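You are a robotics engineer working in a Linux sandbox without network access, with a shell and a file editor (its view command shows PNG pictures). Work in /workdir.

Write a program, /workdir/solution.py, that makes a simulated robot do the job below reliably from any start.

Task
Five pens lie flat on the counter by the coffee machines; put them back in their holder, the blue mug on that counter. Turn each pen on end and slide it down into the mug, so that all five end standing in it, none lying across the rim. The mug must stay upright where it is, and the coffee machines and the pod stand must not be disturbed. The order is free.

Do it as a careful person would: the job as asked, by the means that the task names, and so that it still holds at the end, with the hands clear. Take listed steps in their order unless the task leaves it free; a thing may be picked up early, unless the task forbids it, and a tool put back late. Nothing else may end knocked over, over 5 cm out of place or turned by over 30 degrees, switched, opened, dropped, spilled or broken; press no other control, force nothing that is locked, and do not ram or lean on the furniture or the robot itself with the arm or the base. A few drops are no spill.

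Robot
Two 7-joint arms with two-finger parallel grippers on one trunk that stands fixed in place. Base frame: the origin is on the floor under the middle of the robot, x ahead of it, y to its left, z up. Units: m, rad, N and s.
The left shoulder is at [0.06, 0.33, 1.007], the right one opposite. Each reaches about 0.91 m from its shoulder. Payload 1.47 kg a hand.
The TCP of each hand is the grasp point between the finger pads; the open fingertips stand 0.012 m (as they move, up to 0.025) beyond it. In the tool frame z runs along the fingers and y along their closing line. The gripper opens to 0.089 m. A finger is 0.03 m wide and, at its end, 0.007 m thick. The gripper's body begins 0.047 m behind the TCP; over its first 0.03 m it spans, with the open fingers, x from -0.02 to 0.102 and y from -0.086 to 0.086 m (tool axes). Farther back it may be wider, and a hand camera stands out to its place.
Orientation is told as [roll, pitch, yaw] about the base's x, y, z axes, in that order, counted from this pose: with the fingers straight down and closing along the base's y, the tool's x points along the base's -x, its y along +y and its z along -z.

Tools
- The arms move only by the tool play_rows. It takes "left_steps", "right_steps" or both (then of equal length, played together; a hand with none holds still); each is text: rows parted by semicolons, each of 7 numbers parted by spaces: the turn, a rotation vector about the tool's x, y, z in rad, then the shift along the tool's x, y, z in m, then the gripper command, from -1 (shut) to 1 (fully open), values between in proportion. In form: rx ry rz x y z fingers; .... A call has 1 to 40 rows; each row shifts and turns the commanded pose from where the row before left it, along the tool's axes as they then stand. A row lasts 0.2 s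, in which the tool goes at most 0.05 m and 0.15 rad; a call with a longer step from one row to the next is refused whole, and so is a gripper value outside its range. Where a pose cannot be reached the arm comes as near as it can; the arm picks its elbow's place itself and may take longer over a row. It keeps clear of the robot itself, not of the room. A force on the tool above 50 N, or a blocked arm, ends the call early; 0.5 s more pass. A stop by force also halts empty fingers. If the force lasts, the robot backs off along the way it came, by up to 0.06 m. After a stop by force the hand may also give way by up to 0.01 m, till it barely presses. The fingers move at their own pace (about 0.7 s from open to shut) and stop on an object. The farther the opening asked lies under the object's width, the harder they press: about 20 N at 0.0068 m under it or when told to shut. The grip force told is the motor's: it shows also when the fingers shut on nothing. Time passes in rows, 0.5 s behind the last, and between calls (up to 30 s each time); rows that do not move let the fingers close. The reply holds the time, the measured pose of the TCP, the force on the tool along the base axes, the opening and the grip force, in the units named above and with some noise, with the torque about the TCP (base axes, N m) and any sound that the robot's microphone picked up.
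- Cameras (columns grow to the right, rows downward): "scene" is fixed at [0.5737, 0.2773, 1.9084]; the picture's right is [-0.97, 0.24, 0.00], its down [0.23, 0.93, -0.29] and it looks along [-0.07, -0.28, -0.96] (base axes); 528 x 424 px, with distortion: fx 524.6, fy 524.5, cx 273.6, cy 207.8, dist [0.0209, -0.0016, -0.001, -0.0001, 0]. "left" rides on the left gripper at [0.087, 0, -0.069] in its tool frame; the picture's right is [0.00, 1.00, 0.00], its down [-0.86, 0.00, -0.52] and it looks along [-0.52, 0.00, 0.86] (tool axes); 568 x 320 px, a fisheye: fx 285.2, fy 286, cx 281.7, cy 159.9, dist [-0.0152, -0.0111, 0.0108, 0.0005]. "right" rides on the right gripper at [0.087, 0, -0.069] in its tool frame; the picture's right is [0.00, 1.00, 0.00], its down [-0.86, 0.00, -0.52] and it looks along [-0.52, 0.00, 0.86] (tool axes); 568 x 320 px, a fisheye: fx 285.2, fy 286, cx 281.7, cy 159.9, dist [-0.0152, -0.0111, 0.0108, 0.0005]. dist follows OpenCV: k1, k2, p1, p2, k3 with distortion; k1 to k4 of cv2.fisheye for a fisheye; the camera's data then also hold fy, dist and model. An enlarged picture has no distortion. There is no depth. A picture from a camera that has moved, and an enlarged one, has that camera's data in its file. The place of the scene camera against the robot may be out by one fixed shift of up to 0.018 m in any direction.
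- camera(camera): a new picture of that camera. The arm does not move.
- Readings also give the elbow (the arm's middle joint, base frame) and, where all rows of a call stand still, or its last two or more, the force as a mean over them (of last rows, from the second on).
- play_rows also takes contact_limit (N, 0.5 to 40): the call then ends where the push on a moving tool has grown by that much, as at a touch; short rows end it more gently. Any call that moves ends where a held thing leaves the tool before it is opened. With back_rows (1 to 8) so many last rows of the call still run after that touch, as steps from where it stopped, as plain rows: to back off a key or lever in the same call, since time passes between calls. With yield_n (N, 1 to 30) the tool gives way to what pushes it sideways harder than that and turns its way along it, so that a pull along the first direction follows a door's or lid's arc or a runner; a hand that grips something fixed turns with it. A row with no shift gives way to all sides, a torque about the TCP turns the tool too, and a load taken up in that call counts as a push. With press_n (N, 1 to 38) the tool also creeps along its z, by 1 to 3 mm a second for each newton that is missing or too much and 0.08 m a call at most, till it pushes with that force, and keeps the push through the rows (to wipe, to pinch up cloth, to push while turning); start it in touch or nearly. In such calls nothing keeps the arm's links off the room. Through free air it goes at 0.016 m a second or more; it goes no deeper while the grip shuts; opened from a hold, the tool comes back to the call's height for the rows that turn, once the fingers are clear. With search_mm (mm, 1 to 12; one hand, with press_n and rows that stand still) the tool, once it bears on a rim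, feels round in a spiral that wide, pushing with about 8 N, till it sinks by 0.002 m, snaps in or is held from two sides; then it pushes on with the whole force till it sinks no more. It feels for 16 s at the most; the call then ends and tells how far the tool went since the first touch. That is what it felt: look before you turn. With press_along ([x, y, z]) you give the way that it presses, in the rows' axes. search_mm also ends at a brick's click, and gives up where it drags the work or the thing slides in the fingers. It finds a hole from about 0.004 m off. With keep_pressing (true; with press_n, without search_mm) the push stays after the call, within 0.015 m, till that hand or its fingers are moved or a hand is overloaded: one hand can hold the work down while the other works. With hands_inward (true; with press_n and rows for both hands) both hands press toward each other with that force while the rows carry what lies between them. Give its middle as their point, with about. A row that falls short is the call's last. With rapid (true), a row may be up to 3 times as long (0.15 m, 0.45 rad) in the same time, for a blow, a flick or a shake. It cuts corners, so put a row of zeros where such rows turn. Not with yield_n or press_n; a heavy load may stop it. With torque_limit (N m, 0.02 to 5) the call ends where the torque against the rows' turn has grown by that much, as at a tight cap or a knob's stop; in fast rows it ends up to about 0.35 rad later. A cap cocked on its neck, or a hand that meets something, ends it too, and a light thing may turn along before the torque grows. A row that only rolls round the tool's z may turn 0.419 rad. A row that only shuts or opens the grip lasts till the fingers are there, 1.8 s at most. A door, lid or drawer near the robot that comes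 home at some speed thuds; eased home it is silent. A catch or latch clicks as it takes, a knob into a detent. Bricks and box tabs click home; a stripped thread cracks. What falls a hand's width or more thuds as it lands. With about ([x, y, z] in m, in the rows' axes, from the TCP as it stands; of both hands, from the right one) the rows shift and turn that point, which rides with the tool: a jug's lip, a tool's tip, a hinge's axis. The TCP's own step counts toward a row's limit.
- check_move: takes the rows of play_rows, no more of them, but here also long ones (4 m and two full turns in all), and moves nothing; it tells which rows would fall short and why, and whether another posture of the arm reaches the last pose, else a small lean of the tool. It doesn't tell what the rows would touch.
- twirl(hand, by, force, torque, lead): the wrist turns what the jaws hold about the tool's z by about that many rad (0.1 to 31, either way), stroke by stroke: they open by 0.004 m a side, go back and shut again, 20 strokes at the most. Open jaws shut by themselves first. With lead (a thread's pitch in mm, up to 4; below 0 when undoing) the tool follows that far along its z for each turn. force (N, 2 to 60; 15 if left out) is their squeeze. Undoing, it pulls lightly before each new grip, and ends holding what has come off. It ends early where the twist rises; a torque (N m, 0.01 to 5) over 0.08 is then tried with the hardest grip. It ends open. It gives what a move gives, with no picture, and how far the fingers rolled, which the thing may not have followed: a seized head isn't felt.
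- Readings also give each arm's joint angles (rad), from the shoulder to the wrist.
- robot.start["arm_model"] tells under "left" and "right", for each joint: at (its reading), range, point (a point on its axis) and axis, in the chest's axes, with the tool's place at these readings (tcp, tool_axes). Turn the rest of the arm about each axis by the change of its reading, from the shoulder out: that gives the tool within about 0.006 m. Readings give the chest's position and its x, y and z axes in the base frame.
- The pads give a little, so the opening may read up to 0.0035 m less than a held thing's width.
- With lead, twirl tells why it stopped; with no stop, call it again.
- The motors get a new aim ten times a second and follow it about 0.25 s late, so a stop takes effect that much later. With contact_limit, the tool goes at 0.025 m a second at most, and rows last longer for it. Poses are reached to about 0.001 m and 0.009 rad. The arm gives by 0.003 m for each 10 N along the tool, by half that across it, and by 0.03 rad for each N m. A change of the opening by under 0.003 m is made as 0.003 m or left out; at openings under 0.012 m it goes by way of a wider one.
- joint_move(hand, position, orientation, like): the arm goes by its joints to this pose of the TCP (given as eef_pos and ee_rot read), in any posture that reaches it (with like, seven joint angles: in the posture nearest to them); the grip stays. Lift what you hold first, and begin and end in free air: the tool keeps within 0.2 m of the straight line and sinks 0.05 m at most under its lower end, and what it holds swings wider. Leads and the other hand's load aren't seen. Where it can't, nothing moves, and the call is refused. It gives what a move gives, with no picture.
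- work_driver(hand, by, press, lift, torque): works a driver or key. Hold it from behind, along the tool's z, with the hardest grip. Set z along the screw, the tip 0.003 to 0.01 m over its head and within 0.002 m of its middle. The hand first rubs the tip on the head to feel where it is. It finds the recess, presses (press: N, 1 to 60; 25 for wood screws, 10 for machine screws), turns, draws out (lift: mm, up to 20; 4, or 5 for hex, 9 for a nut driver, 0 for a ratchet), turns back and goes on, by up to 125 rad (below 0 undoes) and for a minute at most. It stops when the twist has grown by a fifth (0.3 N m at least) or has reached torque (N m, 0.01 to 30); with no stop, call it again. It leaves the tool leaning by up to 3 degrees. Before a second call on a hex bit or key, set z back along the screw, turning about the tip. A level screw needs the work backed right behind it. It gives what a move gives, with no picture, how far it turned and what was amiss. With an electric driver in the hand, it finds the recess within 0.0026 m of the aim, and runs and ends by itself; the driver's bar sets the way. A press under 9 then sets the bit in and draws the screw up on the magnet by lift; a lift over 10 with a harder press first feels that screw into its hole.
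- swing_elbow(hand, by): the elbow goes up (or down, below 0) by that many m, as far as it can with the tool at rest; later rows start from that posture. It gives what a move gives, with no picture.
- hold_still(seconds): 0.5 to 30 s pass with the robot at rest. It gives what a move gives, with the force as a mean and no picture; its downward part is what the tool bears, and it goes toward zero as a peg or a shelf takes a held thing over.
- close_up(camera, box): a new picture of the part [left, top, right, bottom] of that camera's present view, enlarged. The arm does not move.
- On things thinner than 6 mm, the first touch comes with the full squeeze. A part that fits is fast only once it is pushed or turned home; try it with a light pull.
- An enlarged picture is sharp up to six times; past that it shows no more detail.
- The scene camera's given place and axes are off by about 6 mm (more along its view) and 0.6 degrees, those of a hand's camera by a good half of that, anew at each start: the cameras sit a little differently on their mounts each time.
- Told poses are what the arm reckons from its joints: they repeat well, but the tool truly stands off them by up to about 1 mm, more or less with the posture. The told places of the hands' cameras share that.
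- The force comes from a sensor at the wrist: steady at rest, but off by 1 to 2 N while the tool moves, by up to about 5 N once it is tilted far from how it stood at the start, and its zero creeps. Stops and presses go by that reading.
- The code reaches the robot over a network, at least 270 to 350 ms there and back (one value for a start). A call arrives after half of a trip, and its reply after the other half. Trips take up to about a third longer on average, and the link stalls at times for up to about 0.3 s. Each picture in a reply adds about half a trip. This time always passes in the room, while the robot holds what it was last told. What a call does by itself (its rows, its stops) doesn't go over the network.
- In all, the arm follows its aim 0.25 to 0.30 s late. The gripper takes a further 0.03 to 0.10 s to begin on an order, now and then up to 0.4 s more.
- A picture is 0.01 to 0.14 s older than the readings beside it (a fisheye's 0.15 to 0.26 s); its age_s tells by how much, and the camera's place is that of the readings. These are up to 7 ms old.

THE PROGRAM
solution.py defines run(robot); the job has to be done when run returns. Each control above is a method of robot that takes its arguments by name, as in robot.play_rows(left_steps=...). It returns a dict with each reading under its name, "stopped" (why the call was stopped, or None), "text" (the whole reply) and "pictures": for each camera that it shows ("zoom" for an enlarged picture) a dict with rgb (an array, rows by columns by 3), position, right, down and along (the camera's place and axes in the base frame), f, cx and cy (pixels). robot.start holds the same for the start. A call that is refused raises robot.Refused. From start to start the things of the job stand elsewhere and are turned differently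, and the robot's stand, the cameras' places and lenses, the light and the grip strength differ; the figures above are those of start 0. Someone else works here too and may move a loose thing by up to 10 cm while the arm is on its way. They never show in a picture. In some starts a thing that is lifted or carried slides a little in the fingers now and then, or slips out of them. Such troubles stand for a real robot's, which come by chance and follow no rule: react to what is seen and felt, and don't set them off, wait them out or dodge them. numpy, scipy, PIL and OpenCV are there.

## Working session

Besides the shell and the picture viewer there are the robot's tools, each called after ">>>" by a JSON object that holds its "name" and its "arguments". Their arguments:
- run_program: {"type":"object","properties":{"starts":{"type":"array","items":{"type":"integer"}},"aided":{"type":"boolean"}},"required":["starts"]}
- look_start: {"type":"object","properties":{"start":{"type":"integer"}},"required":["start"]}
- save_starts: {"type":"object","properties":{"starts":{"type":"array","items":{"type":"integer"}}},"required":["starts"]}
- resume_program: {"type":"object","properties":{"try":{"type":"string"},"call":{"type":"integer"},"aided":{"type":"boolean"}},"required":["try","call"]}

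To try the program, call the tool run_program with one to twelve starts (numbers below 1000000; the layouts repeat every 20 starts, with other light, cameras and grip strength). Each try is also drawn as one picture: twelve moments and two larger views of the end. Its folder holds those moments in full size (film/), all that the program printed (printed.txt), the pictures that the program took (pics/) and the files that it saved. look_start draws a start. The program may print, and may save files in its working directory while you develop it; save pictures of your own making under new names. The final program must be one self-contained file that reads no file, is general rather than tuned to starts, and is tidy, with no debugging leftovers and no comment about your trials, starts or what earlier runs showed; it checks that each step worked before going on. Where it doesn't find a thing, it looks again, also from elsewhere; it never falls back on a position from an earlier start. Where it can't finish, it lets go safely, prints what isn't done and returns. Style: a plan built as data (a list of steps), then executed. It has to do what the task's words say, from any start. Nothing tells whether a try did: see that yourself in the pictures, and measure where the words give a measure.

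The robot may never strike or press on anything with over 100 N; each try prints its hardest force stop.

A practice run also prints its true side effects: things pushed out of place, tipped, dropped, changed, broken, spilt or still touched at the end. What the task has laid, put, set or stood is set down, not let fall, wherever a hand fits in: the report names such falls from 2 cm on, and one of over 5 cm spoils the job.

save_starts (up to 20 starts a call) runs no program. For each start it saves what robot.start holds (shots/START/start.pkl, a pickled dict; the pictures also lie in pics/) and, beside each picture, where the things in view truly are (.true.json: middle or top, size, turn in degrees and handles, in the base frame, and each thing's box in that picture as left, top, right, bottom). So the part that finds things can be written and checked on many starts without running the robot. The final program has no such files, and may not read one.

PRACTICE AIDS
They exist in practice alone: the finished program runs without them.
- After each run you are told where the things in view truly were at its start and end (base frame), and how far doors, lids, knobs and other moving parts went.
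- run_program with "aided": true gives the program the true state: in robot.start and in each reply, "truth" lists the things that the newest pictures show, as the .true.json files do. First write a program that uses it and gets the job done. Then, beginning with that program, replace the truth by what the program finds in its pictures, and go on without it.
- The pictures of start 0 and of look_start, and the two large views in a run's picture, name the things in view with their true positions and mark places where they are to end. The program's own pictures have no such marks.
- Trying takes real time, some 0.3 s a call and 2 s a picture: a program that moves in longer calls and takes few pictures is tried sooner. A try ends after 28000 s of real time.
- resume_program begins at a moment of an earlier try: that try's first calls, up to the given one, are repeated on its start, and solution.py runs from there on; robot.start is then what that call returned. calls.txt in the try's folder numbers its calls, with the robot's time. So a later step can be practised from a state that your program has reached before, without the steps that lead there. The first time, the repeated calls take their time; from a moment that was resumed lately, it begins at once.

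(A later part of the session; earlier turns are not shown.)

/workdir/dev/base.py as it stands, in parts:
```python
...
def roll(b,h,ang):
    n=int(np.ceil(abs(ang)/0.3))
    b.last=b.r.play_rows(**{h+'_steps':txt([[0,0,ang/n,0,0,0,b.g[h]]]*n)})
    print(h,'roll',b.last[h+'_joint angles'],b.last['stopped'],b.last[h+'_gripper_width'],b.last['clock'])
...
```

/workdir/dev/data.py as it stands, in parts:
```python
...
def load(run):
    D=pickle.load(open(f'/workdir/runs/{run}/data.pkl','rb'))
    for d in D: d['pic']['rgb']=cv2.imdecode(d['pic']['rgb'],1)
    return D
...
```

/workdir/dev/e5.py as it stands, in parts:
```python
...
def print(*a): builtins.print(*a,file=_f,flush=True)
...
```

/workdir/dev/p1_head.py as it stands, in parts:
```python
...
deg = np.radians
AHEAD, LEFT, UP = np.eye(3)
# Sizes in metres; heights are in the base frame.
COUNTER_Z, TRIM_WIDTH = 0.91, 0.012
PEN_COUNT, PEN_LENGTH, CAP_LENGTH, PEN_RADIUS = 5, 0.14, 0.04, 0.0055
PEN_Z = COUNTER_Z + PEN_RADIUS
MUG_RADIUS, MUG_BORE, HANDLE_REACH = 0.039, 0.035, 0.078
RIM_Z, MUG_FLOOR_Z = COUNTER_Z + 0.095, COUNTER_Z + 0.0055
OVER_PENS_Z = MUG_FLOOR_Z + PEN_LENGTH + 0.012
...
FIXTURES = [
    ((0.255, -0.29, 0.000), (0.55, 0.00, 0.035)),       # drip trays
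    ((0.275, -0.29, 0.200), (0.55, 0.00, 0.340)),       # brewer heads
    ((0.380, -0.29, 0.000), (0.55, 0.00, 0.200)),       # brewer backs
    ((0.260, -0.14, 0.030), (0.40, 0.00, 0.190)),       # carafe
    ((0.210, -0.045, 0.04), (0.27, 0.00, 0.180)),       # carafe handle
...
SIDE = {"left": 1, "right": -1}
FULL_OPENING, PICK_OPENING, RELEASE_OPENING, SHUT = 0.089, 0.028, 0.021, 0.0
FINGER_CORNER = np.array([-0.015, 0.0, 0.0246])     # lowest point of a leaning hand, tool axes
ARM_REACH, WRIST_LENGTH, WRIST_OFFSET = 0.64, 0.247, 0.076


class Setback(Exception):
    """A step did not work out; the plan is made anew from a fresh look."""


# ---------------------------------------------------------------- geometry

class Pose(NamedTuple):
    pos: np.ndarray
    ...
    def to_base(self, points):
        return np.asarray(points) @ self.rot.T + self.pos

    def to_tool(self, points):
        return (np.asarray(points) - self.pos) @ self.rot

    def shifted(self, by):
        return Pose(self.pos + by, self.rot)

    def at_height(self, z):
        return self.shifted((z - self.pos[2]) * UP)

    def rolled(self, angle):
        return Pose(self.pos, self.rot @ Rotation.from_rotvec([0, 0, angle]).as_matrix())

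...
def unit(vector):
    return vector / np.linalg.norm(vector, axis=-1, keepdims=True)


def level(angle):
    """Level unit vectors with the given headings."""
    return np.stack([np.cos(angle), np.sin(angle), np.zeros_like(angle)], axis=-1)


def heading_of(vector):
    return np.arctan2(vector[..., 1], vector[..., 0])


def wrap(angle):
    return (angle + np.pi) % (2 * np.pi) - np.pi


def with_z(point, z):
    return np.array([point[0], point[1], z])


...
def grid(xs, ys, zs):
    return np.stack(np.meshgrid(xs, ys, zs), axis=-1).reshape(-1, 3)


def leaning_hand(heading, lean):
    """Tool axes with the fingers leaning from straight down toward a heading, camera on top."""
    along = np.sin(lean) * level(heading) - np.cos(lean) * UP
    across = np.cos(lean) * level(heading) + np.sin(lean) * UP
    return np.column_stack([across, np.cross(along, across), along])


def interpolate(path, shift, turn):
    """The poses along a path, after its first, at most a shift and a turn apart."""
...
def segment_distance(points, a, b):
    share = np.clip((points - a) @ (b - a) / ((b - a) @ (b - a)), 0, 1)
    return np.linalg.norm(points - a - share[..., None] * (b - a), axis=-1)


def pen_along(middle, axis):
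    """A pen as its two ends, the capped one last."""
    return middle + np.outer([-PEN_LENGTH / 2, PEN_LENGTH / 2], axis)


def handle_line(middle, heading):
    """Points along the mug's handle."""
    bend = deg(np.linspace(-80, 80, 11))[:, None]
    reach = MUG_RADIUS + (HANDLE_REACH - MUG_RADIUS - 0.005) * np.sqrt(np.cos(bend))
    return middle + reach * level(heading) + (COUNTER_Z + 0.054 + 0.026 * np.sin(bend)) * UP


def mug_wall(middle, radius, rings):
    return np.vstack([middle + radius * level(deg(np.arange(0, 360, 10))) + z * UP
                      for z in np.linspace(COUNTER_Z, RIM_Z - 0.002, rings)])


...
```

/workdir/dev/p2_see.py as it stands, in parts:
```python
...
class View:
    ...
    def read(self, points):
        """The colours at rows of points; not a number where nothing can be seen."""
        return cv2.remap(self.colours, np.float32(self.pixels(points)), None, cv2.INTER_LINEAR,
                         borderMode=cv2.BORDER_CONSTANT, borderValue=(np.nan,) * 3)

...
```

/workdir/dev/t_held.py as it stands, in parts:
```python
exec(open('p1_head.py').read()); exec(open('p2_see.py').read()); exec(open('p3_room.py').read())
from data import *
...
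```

View /workdir/m0.png

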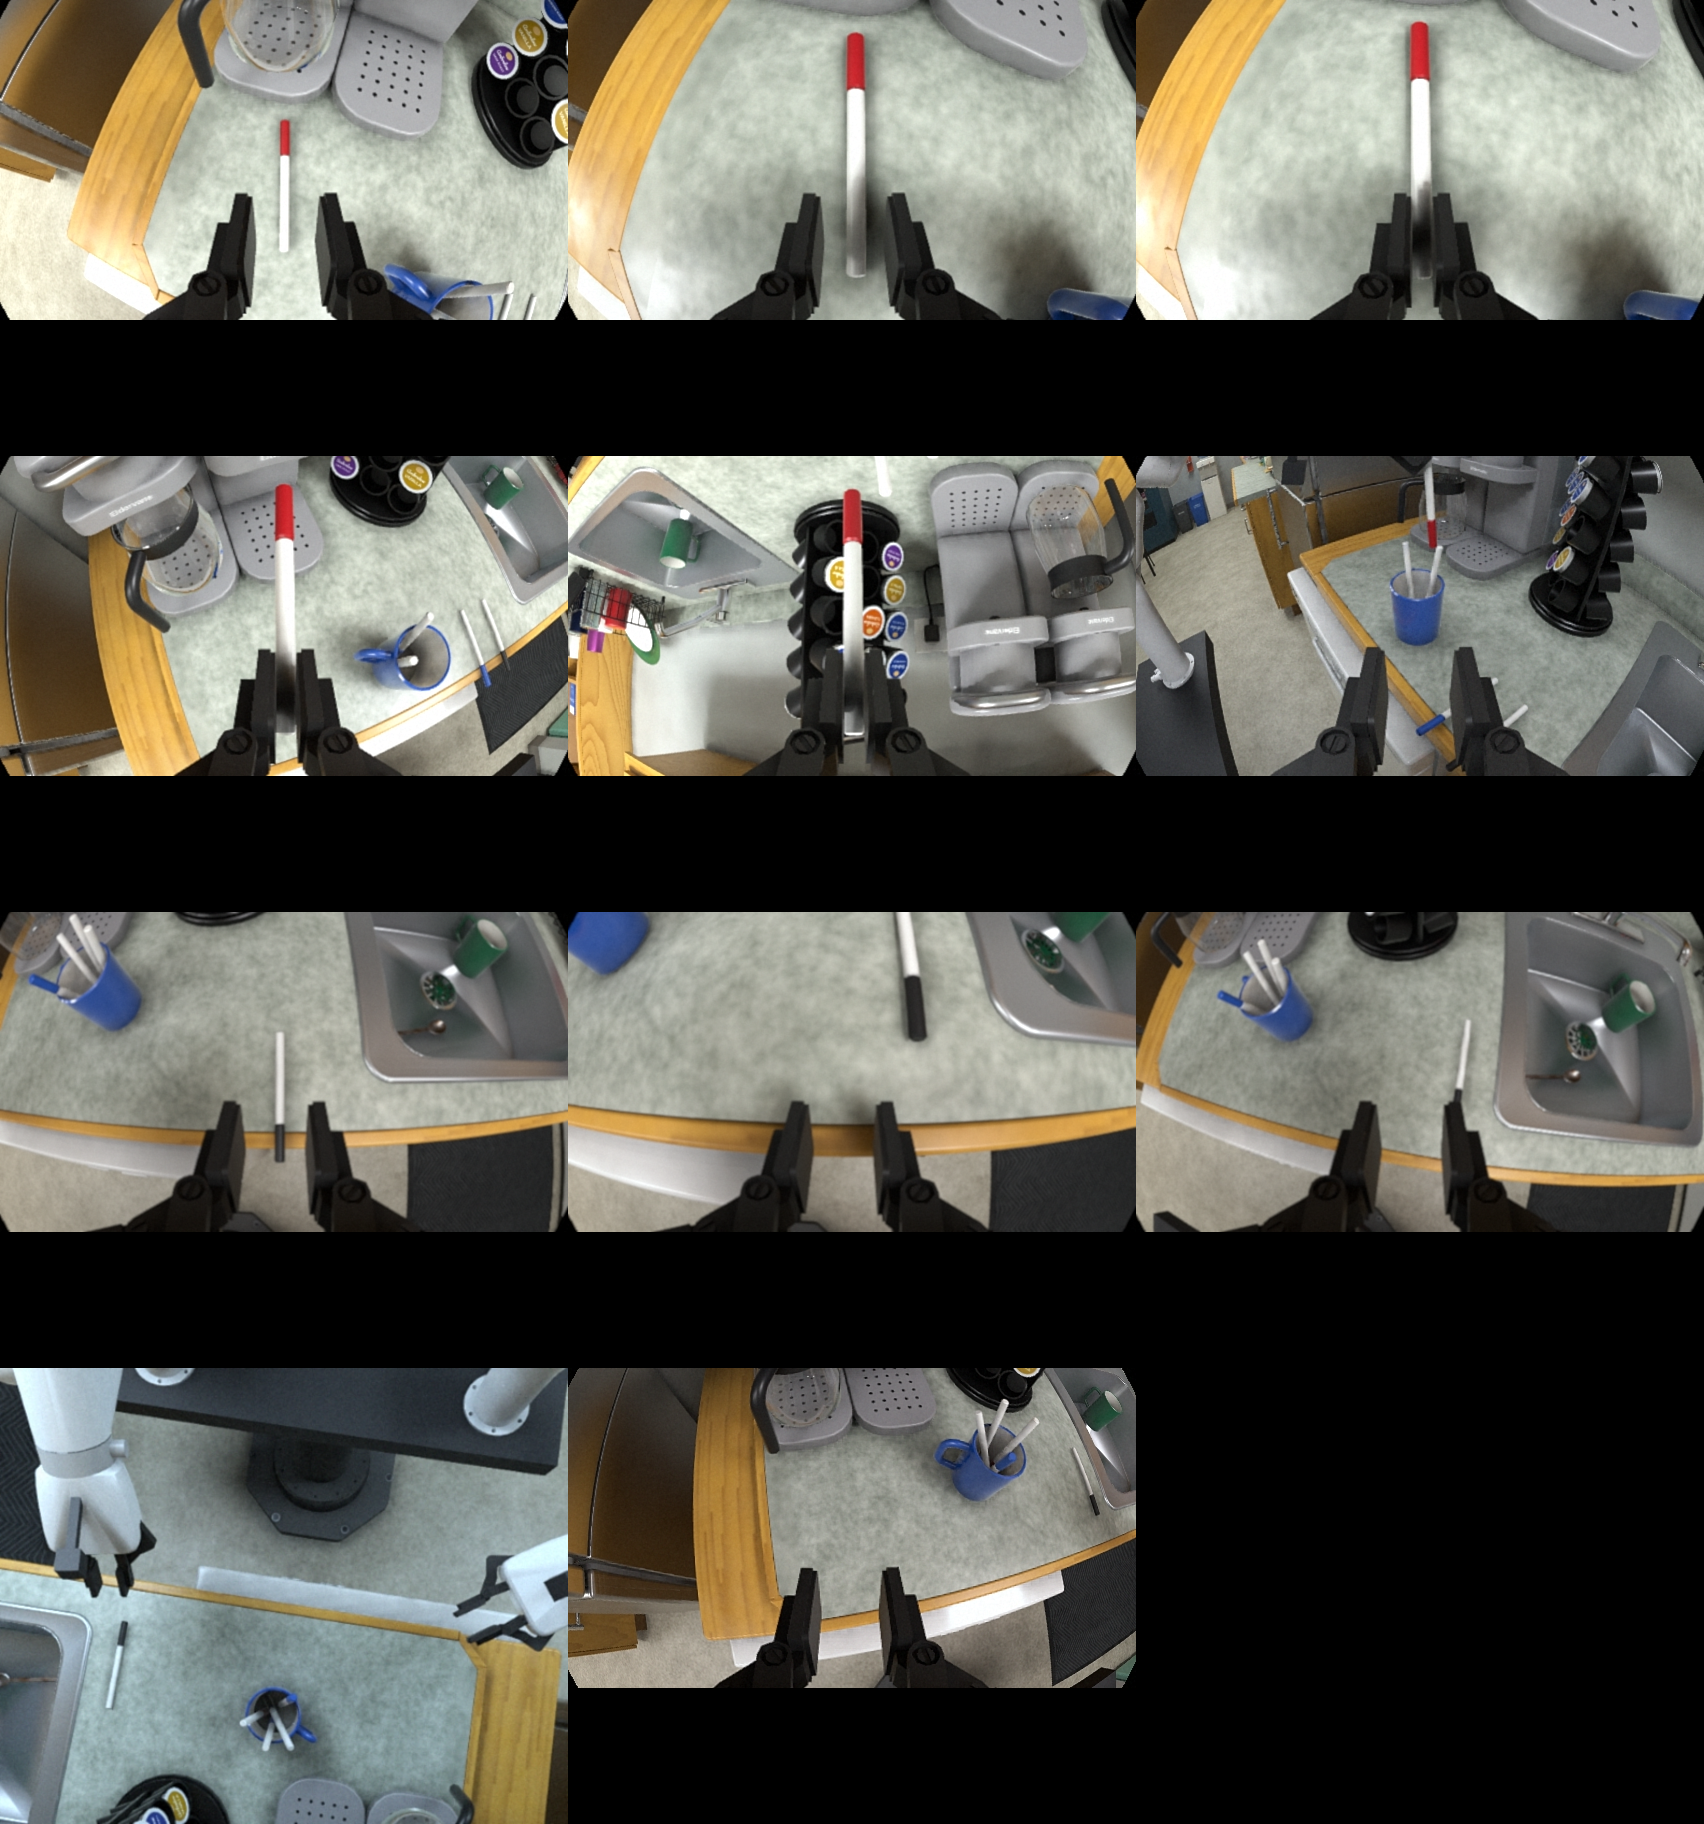

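```bash
cd /workdir/dev; cp p3_room.py old_p3.py; python3 - <<'E'
h=open('p1_head.py').read()
h=h.replace('''COUNTER_Z, TRIM_WIDTH = 0.91, 0.012''','''COUNTER_Z, TRIM_WIDTH = 0.91, 0.018''')
h=h.replace('''ARM_REACH, WRIST_LENGTH, WRIST_OFFSET = 0.64, 0.247, 0.076
''','''ARM_REACH, WRIST_LENGTH, WRIST_OFFSET = 0.64, 0.247, 0.076
CARRY_Z, PARK_Z = 1.11, 1.2             # heights of the TCP
END_INSET = 0.018                       # how far from its end a pen is pinched to be turned
TILT = deg(9)                           # how far a pen leans when it is let go in the mug

# Where the pens' feet go, from the mug's axis, the farthest first; the last four are spares.
FOOT_SPOTS = [(0.003, 0.007), (0.003, -0.007), (-0.010, 0.0), (-0.011, 0.014), (-0.011, -0.014),
              (-0.022, 0.0), (0.002, 0.021), (0.002, -0.021), (-0.019, 0.010)]
MOST_SETBACKS = 12
''')
open('p1_head.py','w').write(h)
E
cat > p3_room.py <<'E'


# ---------------------------------------------------------------- clearance

def hand_boxes(opening):
    """The hand as boxes, by their lowest and highest corners in the tool's axes."""
    half = opening / 2
    return np.array([
        [(-0.015, half, -0.020), (0.015, half + 0.013, 0.025)],                 # fingers
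        [(-0.015, -half - 0.013, -0.020), (0.015, -half, 0.025)],
        [(-0.015, -half - 0.032, -0.035), (0.015, half + 0.032, -0.014)],       # links
        [(-0.012, -half - 0.056, -0.070), (0.012, half + 0.056, -0.030)],       # knuckles
        [(-0.022, -0.057, -0.090), (0.037, 0.057, -0.046)],                     # body
        [(-0.038, -0.057, -0.160), (0.040, 0.057, -0.090)],
        [(-0.056, -0.021, -0.122), (-0.030, 0.021, -0.078)],
        [(0.035, -0.020, -0.125), (0.117, 0.020, -0.060)],                      # camera
        [(-0.050, -0.050, -0.300), (0.050, 0.050, -0.160)],                     # wrist
    ])


def box_surface(low, high, spacing):
    points = grid(*(np.linspace(a, b, int((b - a) / spacing) + 2) for a, b in zip(low, high)))
    return points[(np.isclose(points, low) | np.isclose(points, high)).any(axis=1)]


def balls(points, radius):
    return np.column_stack([points, np.full(len(points), radius)])


def pen_balls(pens):
    return np.vstack([np.empty((0, 4))] + [balls(np.linspace(*pen, 20), PEN_RADIUS) for pen in pens])


def pen_tops(middle):
    """Points that bound what may stick out of the mug."""
    arc = level(deg(np.arange(-80, 81, 10)))
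    return np.vstack([middle + 0.04 * arc + (RIM_Z + 0.02) * UP, middle + 0.048 * arc + (RIM_Z + 0.045) * UP])


def solid_balls(scene, hand):
    """All that a hand must keep clear of, but for the lying pens."""
    other = park_pose(other_hand(hand))
    return np.vstack([
        balls(mug_wall(scene.mug, MUG_RADIUS - 0.002, 8), 0.002),
        balls(handle_line(scene.mug, scene.handle), 0.008),
        *([balls(pen_tops(scene.mug), PEN_RADIUS)] if scene.standing else []),
        *(balls(scene.corner + box_surface(*box, 0.025), 0.008) for box in FIXTURES),
        *(balls(other.to_base(box_surface(*box, 0.04)), 0.03) for box in hand_boxes(PICK_OPENING))])


def is_clear(path, opening, obstacles, margin, held=None):
    """Whether the hand stays a margin away from the obstacle balls, and its pen out of them."""
    low, high = np.moveaxis(hand_boxes(opening), 1, 0)
    for pose in [path[0], *interpolate(path, 0.012, 0.15)]:
        points = pose.to_tool(obstacles[:, :3])
        near = (np.abs(points - (0.03, 0, -0.08)) < (0.15, 0.13, 0.27)).all(axis=1)
        points, radii = points[near], obstacles[near, 3]
        gaps = np.linalg.norm(points[:, None] - np.clip(points[:, None], low, high), axis=2)
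        if (gaps < radii[:, None] + margin).any():
            return False
        if held is not None and (segment_distance(points, *held) < radii + PEN_RADIUS / 2).any():
            return False
    return True


def other_hand(hand):
    return "right" if hand == "left" else "left"


def shoulder(hand):
    return np.array([0.06, 0.33 * SIDE[hand], 1.007])


def within_reach(hand, pose):
    """A quick test of the distance from shoulder to wrist, ahead of asking the robot."""
    along = pose.rot[:, 2]
    wrist = pose.pos - WRIST_LENGTH * along - shoulder(hand)
    beside = np.linalg.norm(wrist - (wrist @ along) * along)
    return np.hypot(wrist @ along, beside - WRIST_OFFSET) < ARM_REACH


def park_pose(hand):
    """Clear of the counter and of the other arm's work, with the camera on the counter."""
    return Pose(np.array([0.45, 0.28 * SIDE[hand], PARK_Z]), leaning_hand(-SIDE[hand] * deg(18), deg(48)))


# ---------------------------------------------------------------- planning

class Scene(NamedTuple):
    corner: np.ndarray      # the counter's front left corner
    mug: np.ndarray         # a point of the mug's axis, at height zero
    handle: float           # the heading of its handle
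    pens: list              # the lying pens, each as its two ends
    standing: int           # how many pens are in the mug


class Grasp(NamedTuple):
    hand: str
    sense: int              # 1 where the fingers point toward the cap, -1 where away from it
    inset: float            # from the pen's end behind the fingers to the pinch
    lean: float             # of the fingers, from straight down
    skew: float             # of the hand's heading against the pen's; shutting takes it out

    def pose(self, pen):
        """The hand with its fingers on the counter on both sides of a pen."""
        axis = self.sense * unit(pen[1] - pen[0])
        rot = leaning_hand(heading_of(axis) + self.skew, self.lean)
        pinch = pen.mean(axis=0) + (self.inset - PEN_LENGTH / 2) * axis
        return Pose(with_z(pinch, COUNTER_Z) - rot @ FINGER_CORNER, rot)

    def held(self):
        """The pinched pen's ends in the tool's axes, the one ahead of the fingers last."""
        sin, cos = np.sin(self.lean), np.cos(self.lean)
        pinch = FINGER_CORNER + PEN_RADIUS * np.array([sin, 0, -cos])
        return pinch + np.outer([-self.inset, PEN_LENGTH - self.inset], [cos, 0, sin])

    def cost(self, pen):
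        pose = self.pose(pen)
        twist = wrap(heading_of(pose.rot[:, 2]) - heading_of(pose.pos - shoulder(self.hand)))
        return abs(twist) + 2 * abs(self.lean - deg(45)) + 3 * abs(self.skew)


class Transfer(NamedTuple):
    """How one pen is taken up and carried."""
    pen: np.ndarray
    grasp: Grasp
    lift: list              # shifts of the hand from where it pinched, up to the carrying height
    carry: list             # poses from there on


class Step(NamedTuple):
    action: str             # a method of Job
    subject: object


TURNING_GRASPS = [Grasp(*choice) for choice in itertools.product(
    SIDE, (1, -1), [END_INSET], deg([45, 40, 50]), deg([0, 15, -15, 30, -30]))]
SHIFTING_GRASPS = [Grasp(*choice) for choice in itertools.product(
    SIDE, (1, -1), (END_INSET, 0.045, 0.07, 0.095, 0.12), deg([45, 30, 15]), deg([0, 15, -15, 30, -30]))]


def turning_heading(hand, mug):
    """The hand's heading toward the mug, as it leaves the wrist room for half a roll."""
    return heading_of(mug - shoulder(hand)) + SIDE[hand] * deg(15)


def on_end(hand, mug, held, foot, tilt):
    """The rolled hand, with its pen's foot at a place and the top tilted away from the hand."""
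    axis = held[1] - held[0]
    lean = np.pi / 2 - tilt - np.arctan2(axis[2], axis[0])
    rot = leaning_hand(turning_heading(hand, mug), lean) * (-1, -1, 1)
    return Pose(foot - rot @ held[1], rot)


def without(pens, pen):
    return [other for other in pens if other is not pen]


def turning_path(scene, grasp):
    """The poses beside the mug by which the hand rolls its pen on end and raises it."""
    hand, side = grasp.hand, SIDE[grasp.hand]
    spot = np.array([scene.corner[0] + 0.09, scene.mug[1] + 0.18 * side, CARRY_Z])
    start = Pose(spot, leaning_hand(turning_heading(hand, scene.mug), grasp.lean))
    raised = on_end(hand, scene.mug, grasp.held(), with_z(spot, OVER_PENS_Z), 0)
    return [start, start.rolled(side * np.pi / 2), start.rolled(side * np.pi), raised]


def lifts(scene, pose):
    """Ways up from a pinch: in from the counter's edge first, or out from under something."""
    inward = max(scene.corner[0] + 0.05 - pose.pos[0], 0) * AHEAD
    for rise, slide in [(0.025, inward), (0.025, 0 * inward), *((0.004, 0.06 * level(deg(a))) for a in range(0, 360, 45))]:
        yield [rise * UP, rise * UP + slide, (CARRY_Z - pose.pos[2]) * UP + slide]


def ways_up(scene, pens, grasps, margin):
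    """The transfers, so far without a carry, that take up one of these pens; the easiest first."""
    solids = {hand: solid_balls(scene, hand) for hand in SIDE}
    for grasp, pen in sorted(itertools.product(grasps, pens), key=lambda pair: pair[0].cost(pair[1])):
        pose, solid, lying = grasp.pose(pen), solids[grasp.hand], pen_balls(without(scene.pens, pen))
        descent = [pose, pose.at_height(CARRY_Z)]
        if (pose.rot[0, 2] > -0.2 and all(within_reach(grasp.hand, end) for end in descent)
                and is_clear([pose], PICK_OPENING, lying, margin / 2, grasp.held() if grasp.skew else None)
                and is_clear(descent, PICK_OPENING, solid, margin)):
            for lift in lifts(scene, pose):
                if is_clear([pose, *map(pose.shifted, lift)], 2 * PEN_RADIUS, solid, margin, grasp.held()):
                    yield Transfer(pen, grasp, lift, [])
                    break


def free_places(scene, transfer):
    """Poses in which a hand can lay its pen where it is easy to take; nearest to that hand first."""
    grasp, others = transfer.grasp, without(scene.pens, transfer.pen)
    obstacles = np.vstack([solid_balls(scene, grasp.hand), pen_balls(others)])
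    middles = grid(scene.corner[0] + np.array([0.11, 0.14]), scene.corner[1] - np.arange(0.07, 0.54, 0.02), [PEN_Z])
    handy = scene.mug[1] + 0.18 * SIDE[grasp.hand]
    for middle in sorted(middles, key=lambda middle: abs(middle[1] - handy)):
        pen = pen_along(middle, grasp.sense * AHEAD)
        place = grasp._replace(skew=0).pose(pen)
        if (all(segment_distance(np.linspace(*pen, 15), *other).min() > 0.04 for other in others)
                and np.linalg.norm((middle - scene.mug)[:2]) > 0.15
                and is_clear([place, place.at_height(CARRY_Z)], PICK_OPENING, obstacles, 0.015, grasp.held())):
            yield place, pen


def next_steps(scene, is_feasible):
    """The steps for one pen, into the mug or else to a better place, and the scene they leave."""
    for margin in (0.008, 0.003):
        for transfer in ways_up(scene, scene.pens, TURNING_GRASPS, margin):
            grasp = transfer.grasp
            transfer = transfer._replace(carry=turning_path(scene, grasp))
            entry = [on_end(grasp.hand, scene.mug, grasp.held(), with_z(scene.mug, z), tilt)
                     for z, tilt in ((OVER_PENS_Z, 0), (RIM_Z, TILT), (MUG_FLOOR_Z, TILT))]
            if is_feasible(scene, transfer, entry):
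                after = scene._replace(pens=without(scene.pens, transfer.pen), standing=scene.standing + 1)
                return [Step(action, transfer) for action in ("pinch", "carry", "aim", "stand", "withdraw")], after
        for transfer in ways_up(scene, scene.pens, SHIFTING_GRASPS, margin):
            for place, pen in itertools.islice(free_places(scene, transfer), 1):
                transfer = transfer._replace(carry=[place.at_height(CARRY_Z), place.shifted(0.03 * UP)])
                if is_feasible(scene, transfer, [place]):
                    after = scene._replace(pens=without(scene.pens, transfer.pen) + [pen])
                    return [Step(action, transfer) for action in ("pinch", "carry", "lay", "withdraw")], after
    return [], scene


def make_plan(scene, is_feasible):
    """The list of steps that clears the counter of pens, as far as ways are found."""
    plan = []
    for _ in range(2 * len(scene.pens)):
        steps, scene = next_steps(scene, is_feasible)
        if not steps:
            break
        plan += [*steps, Step("check", scene)]
    return plan
E
cat > t_plan.py <<'E'
for f in('p1_head.py','p2_see.py','p3_room.py'): exec(open(f).read())
import json,time,sys
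def truth_scene(k):
    T=json.load(open(f'../shots/{k}/pics/000_scene.true.json')); T=T if isinstance(T,list) else T.get('things',T)
    for c in('left','right'):
        U=json.load(open(f'../shots/{k}/pics/000_{c}.true.json')); U=U if isinstance(U,list) else U.get('things',U); T=T+U
    red=[o for o in T if o['name']=='red pen'][0]; m=[o for o in T if 'blue mug' in o['name']][0]
    corner=with_z(red['centre'],COUNTER_Z)+(-0.16,0.19,0); o=corner-(0.575,0.31,0.91)
    pens=[pen_along(o+(0.735,y,PEN_Z),AHEAD) for y in(0.12,0.18,0.24)]+[pen_along(o+(0.625,y,PEN_Z),-AHEAD) for y in(-0.158,-0.218)]
    return Scene(corner,with_z(np.array(m['centre'])-0.0195*level(deg(m['yaw'])),0),deg(m['yaw']),pens,0)
why=[]
def feas(scene,t,last):
    g=t.grasp; pose=g.pose(t.pen); path=[pose.shifted(t.lift[-1]),*t.carry]
    ok=is_clear(path,2*PEN_RADIUS,solid_balls(scene,g.hand),0.008,g.held()); r=all(within_reach(g.hand,p) for p in path+last)
    if not(ok and r): why.append('c' if not ok else 'r')
    return ok and r
def show(plan):
    out=[]
    for a,b in zip(plan,plan[2:]):
        if a.action=='pinch':
            g=a.subject.grasp; out.append('%s%s y%.2f'%('SHIFT ' if b.action=='lay' else '',g.hand[0],a.subject.pen.mean(0)[1])+(' in%.0f'%(g.inset*1000) if g.inset!=END_INSET else '')+(' L%.0f'%np.degrees(g.lean) if abs(g.lean-deg(45))>1e-6 else '')+(' S%.0f'%np.degrees(g.skew) if g.skew else ''))
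    return ' | '.join(out)
if __name__=='__main__':
  for k in range(20):
    s=truth_scene(k); t=time.time(); why.clear(); plan=make_plan(s,feas)
    print(k,np.round(s.mug[:2],3),round(np.degrees(s.handle)),'%.1fs'%(time.time()-t),len(plan[-1].subject.pens),show(plan),''.join(why))
E
python3 t_plan.py
```

```text
0 [ 0.724 -0.015] 150 0.2s 0 l y0.24 | r y-0.22 | l y0.18 | r y-0.16 | l y0.12 
1 [ 0.743 -0.004] -131 0.2s 0 l y0.24 | r y-0.22 | l y0.18 | r y-0.16 | l y0.12 
2 [0.627 0.071] -178 0.2s 0 l y0.29 | l y0.23 | r y-0.17 | r y-0.11 | l y0.17 S-15 
3 [ 0.583 -0.005] 72 0.2s 0 l y0.24 | r y-0.22 | l y0.18 | r y-0.16 | l y0.12 S-30 
4 [ 0.614 -0.055] 61 0.2s 0 r y-0.27 | l y0.19 | r y-0.21 | l y0.13 | l y0.07 L50 
5 [ 0.686 -0.073] 174 0.2s 0 r y-0.27 | l y0.19 | r y-0.21 | l y0.13 | l y0.07 
6 [ 0.62  -0.005] -108 0.3s 0 r y-0.27 | l y0.19 | r y-0.21 | l y0.13 | SHIFT l y0.07 in95 S-30 | l y0.17 
7 [0.606 0.046] -13 0.2s 0 l y0.29 | l y0.23 | r y-0.17 | r y-0.11 | l y0.17 S-15 
8 [0.638 0.002] 78 0.2s 0 l y0.24 | r y-0.22 | l y0.18 | l y0.12 | r y-0.16 
9 [ 0.561 -0.02 ] -36 0.3s 0 r y-0.27 | l y0.19 | r y-0.21 | l y0.13 | SHIFT l y0.07 in120 S-15 | l y0.17 
10 [0.582 0.005] -21 0.2s 0 l y0.24 | r y-0.22 | l y0.18 | r y-0.16 | l y0.12 S-30 
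11 [0.634 0.02 ] -90 0.2s 0 l y0.24 | r y-0.22 | l y0.18 | r y-0.16 | l y0.12 S-15 
12 [ 0.697 -0.081] 89 0.2s 0 r y-0.27 | l y0.19 | r y-0.21 | l y0.13 | l y0.07 
13 [0.621 0.036] -58 0.4s 0 l y0.24 | r y-0.22 | l y0.18 | r y-0.16 | SHIFT l y0.12 in120 S-30 | l y0.22 
14 [ 0.701 -0.064] -177 0.2s 0 r y-0.27 | l y0.19 | r y-0.21 | l y0.13 | l y0.07 
15 [0.698 0.   ] 66 0.2s 0 l y0.24 | r y-0.22 | l y0.18 | l y0.12 | r y-0.16 
16 [0.603 0.059] 109 0.2s 0 l y0.29 | l y0.23 | r y-0.17 | r y-0.11 | SHIFT l y0.17 in95 S-15 | l y0.23 
17 [0.615 0.006] 169 0.2s 0 l y0.24 | r y-0.22 | l y0.18 | r y-0.16 | l y0.12 S-15 
18 [0.629 0.038] -67 0.3s 0 l y0.24 | r y-0.22 | l y0.18 | r y-0.16 | SHIFT l y0.12 in120 S-15 | l y0.22 
19 [0.601 0.087] 168 0.4s 0 l y0.29 | l y0.23 | r y-0.17 | r y-0.11 | SHIFT l y0.17 in120 S-15 | l y0.27 
```

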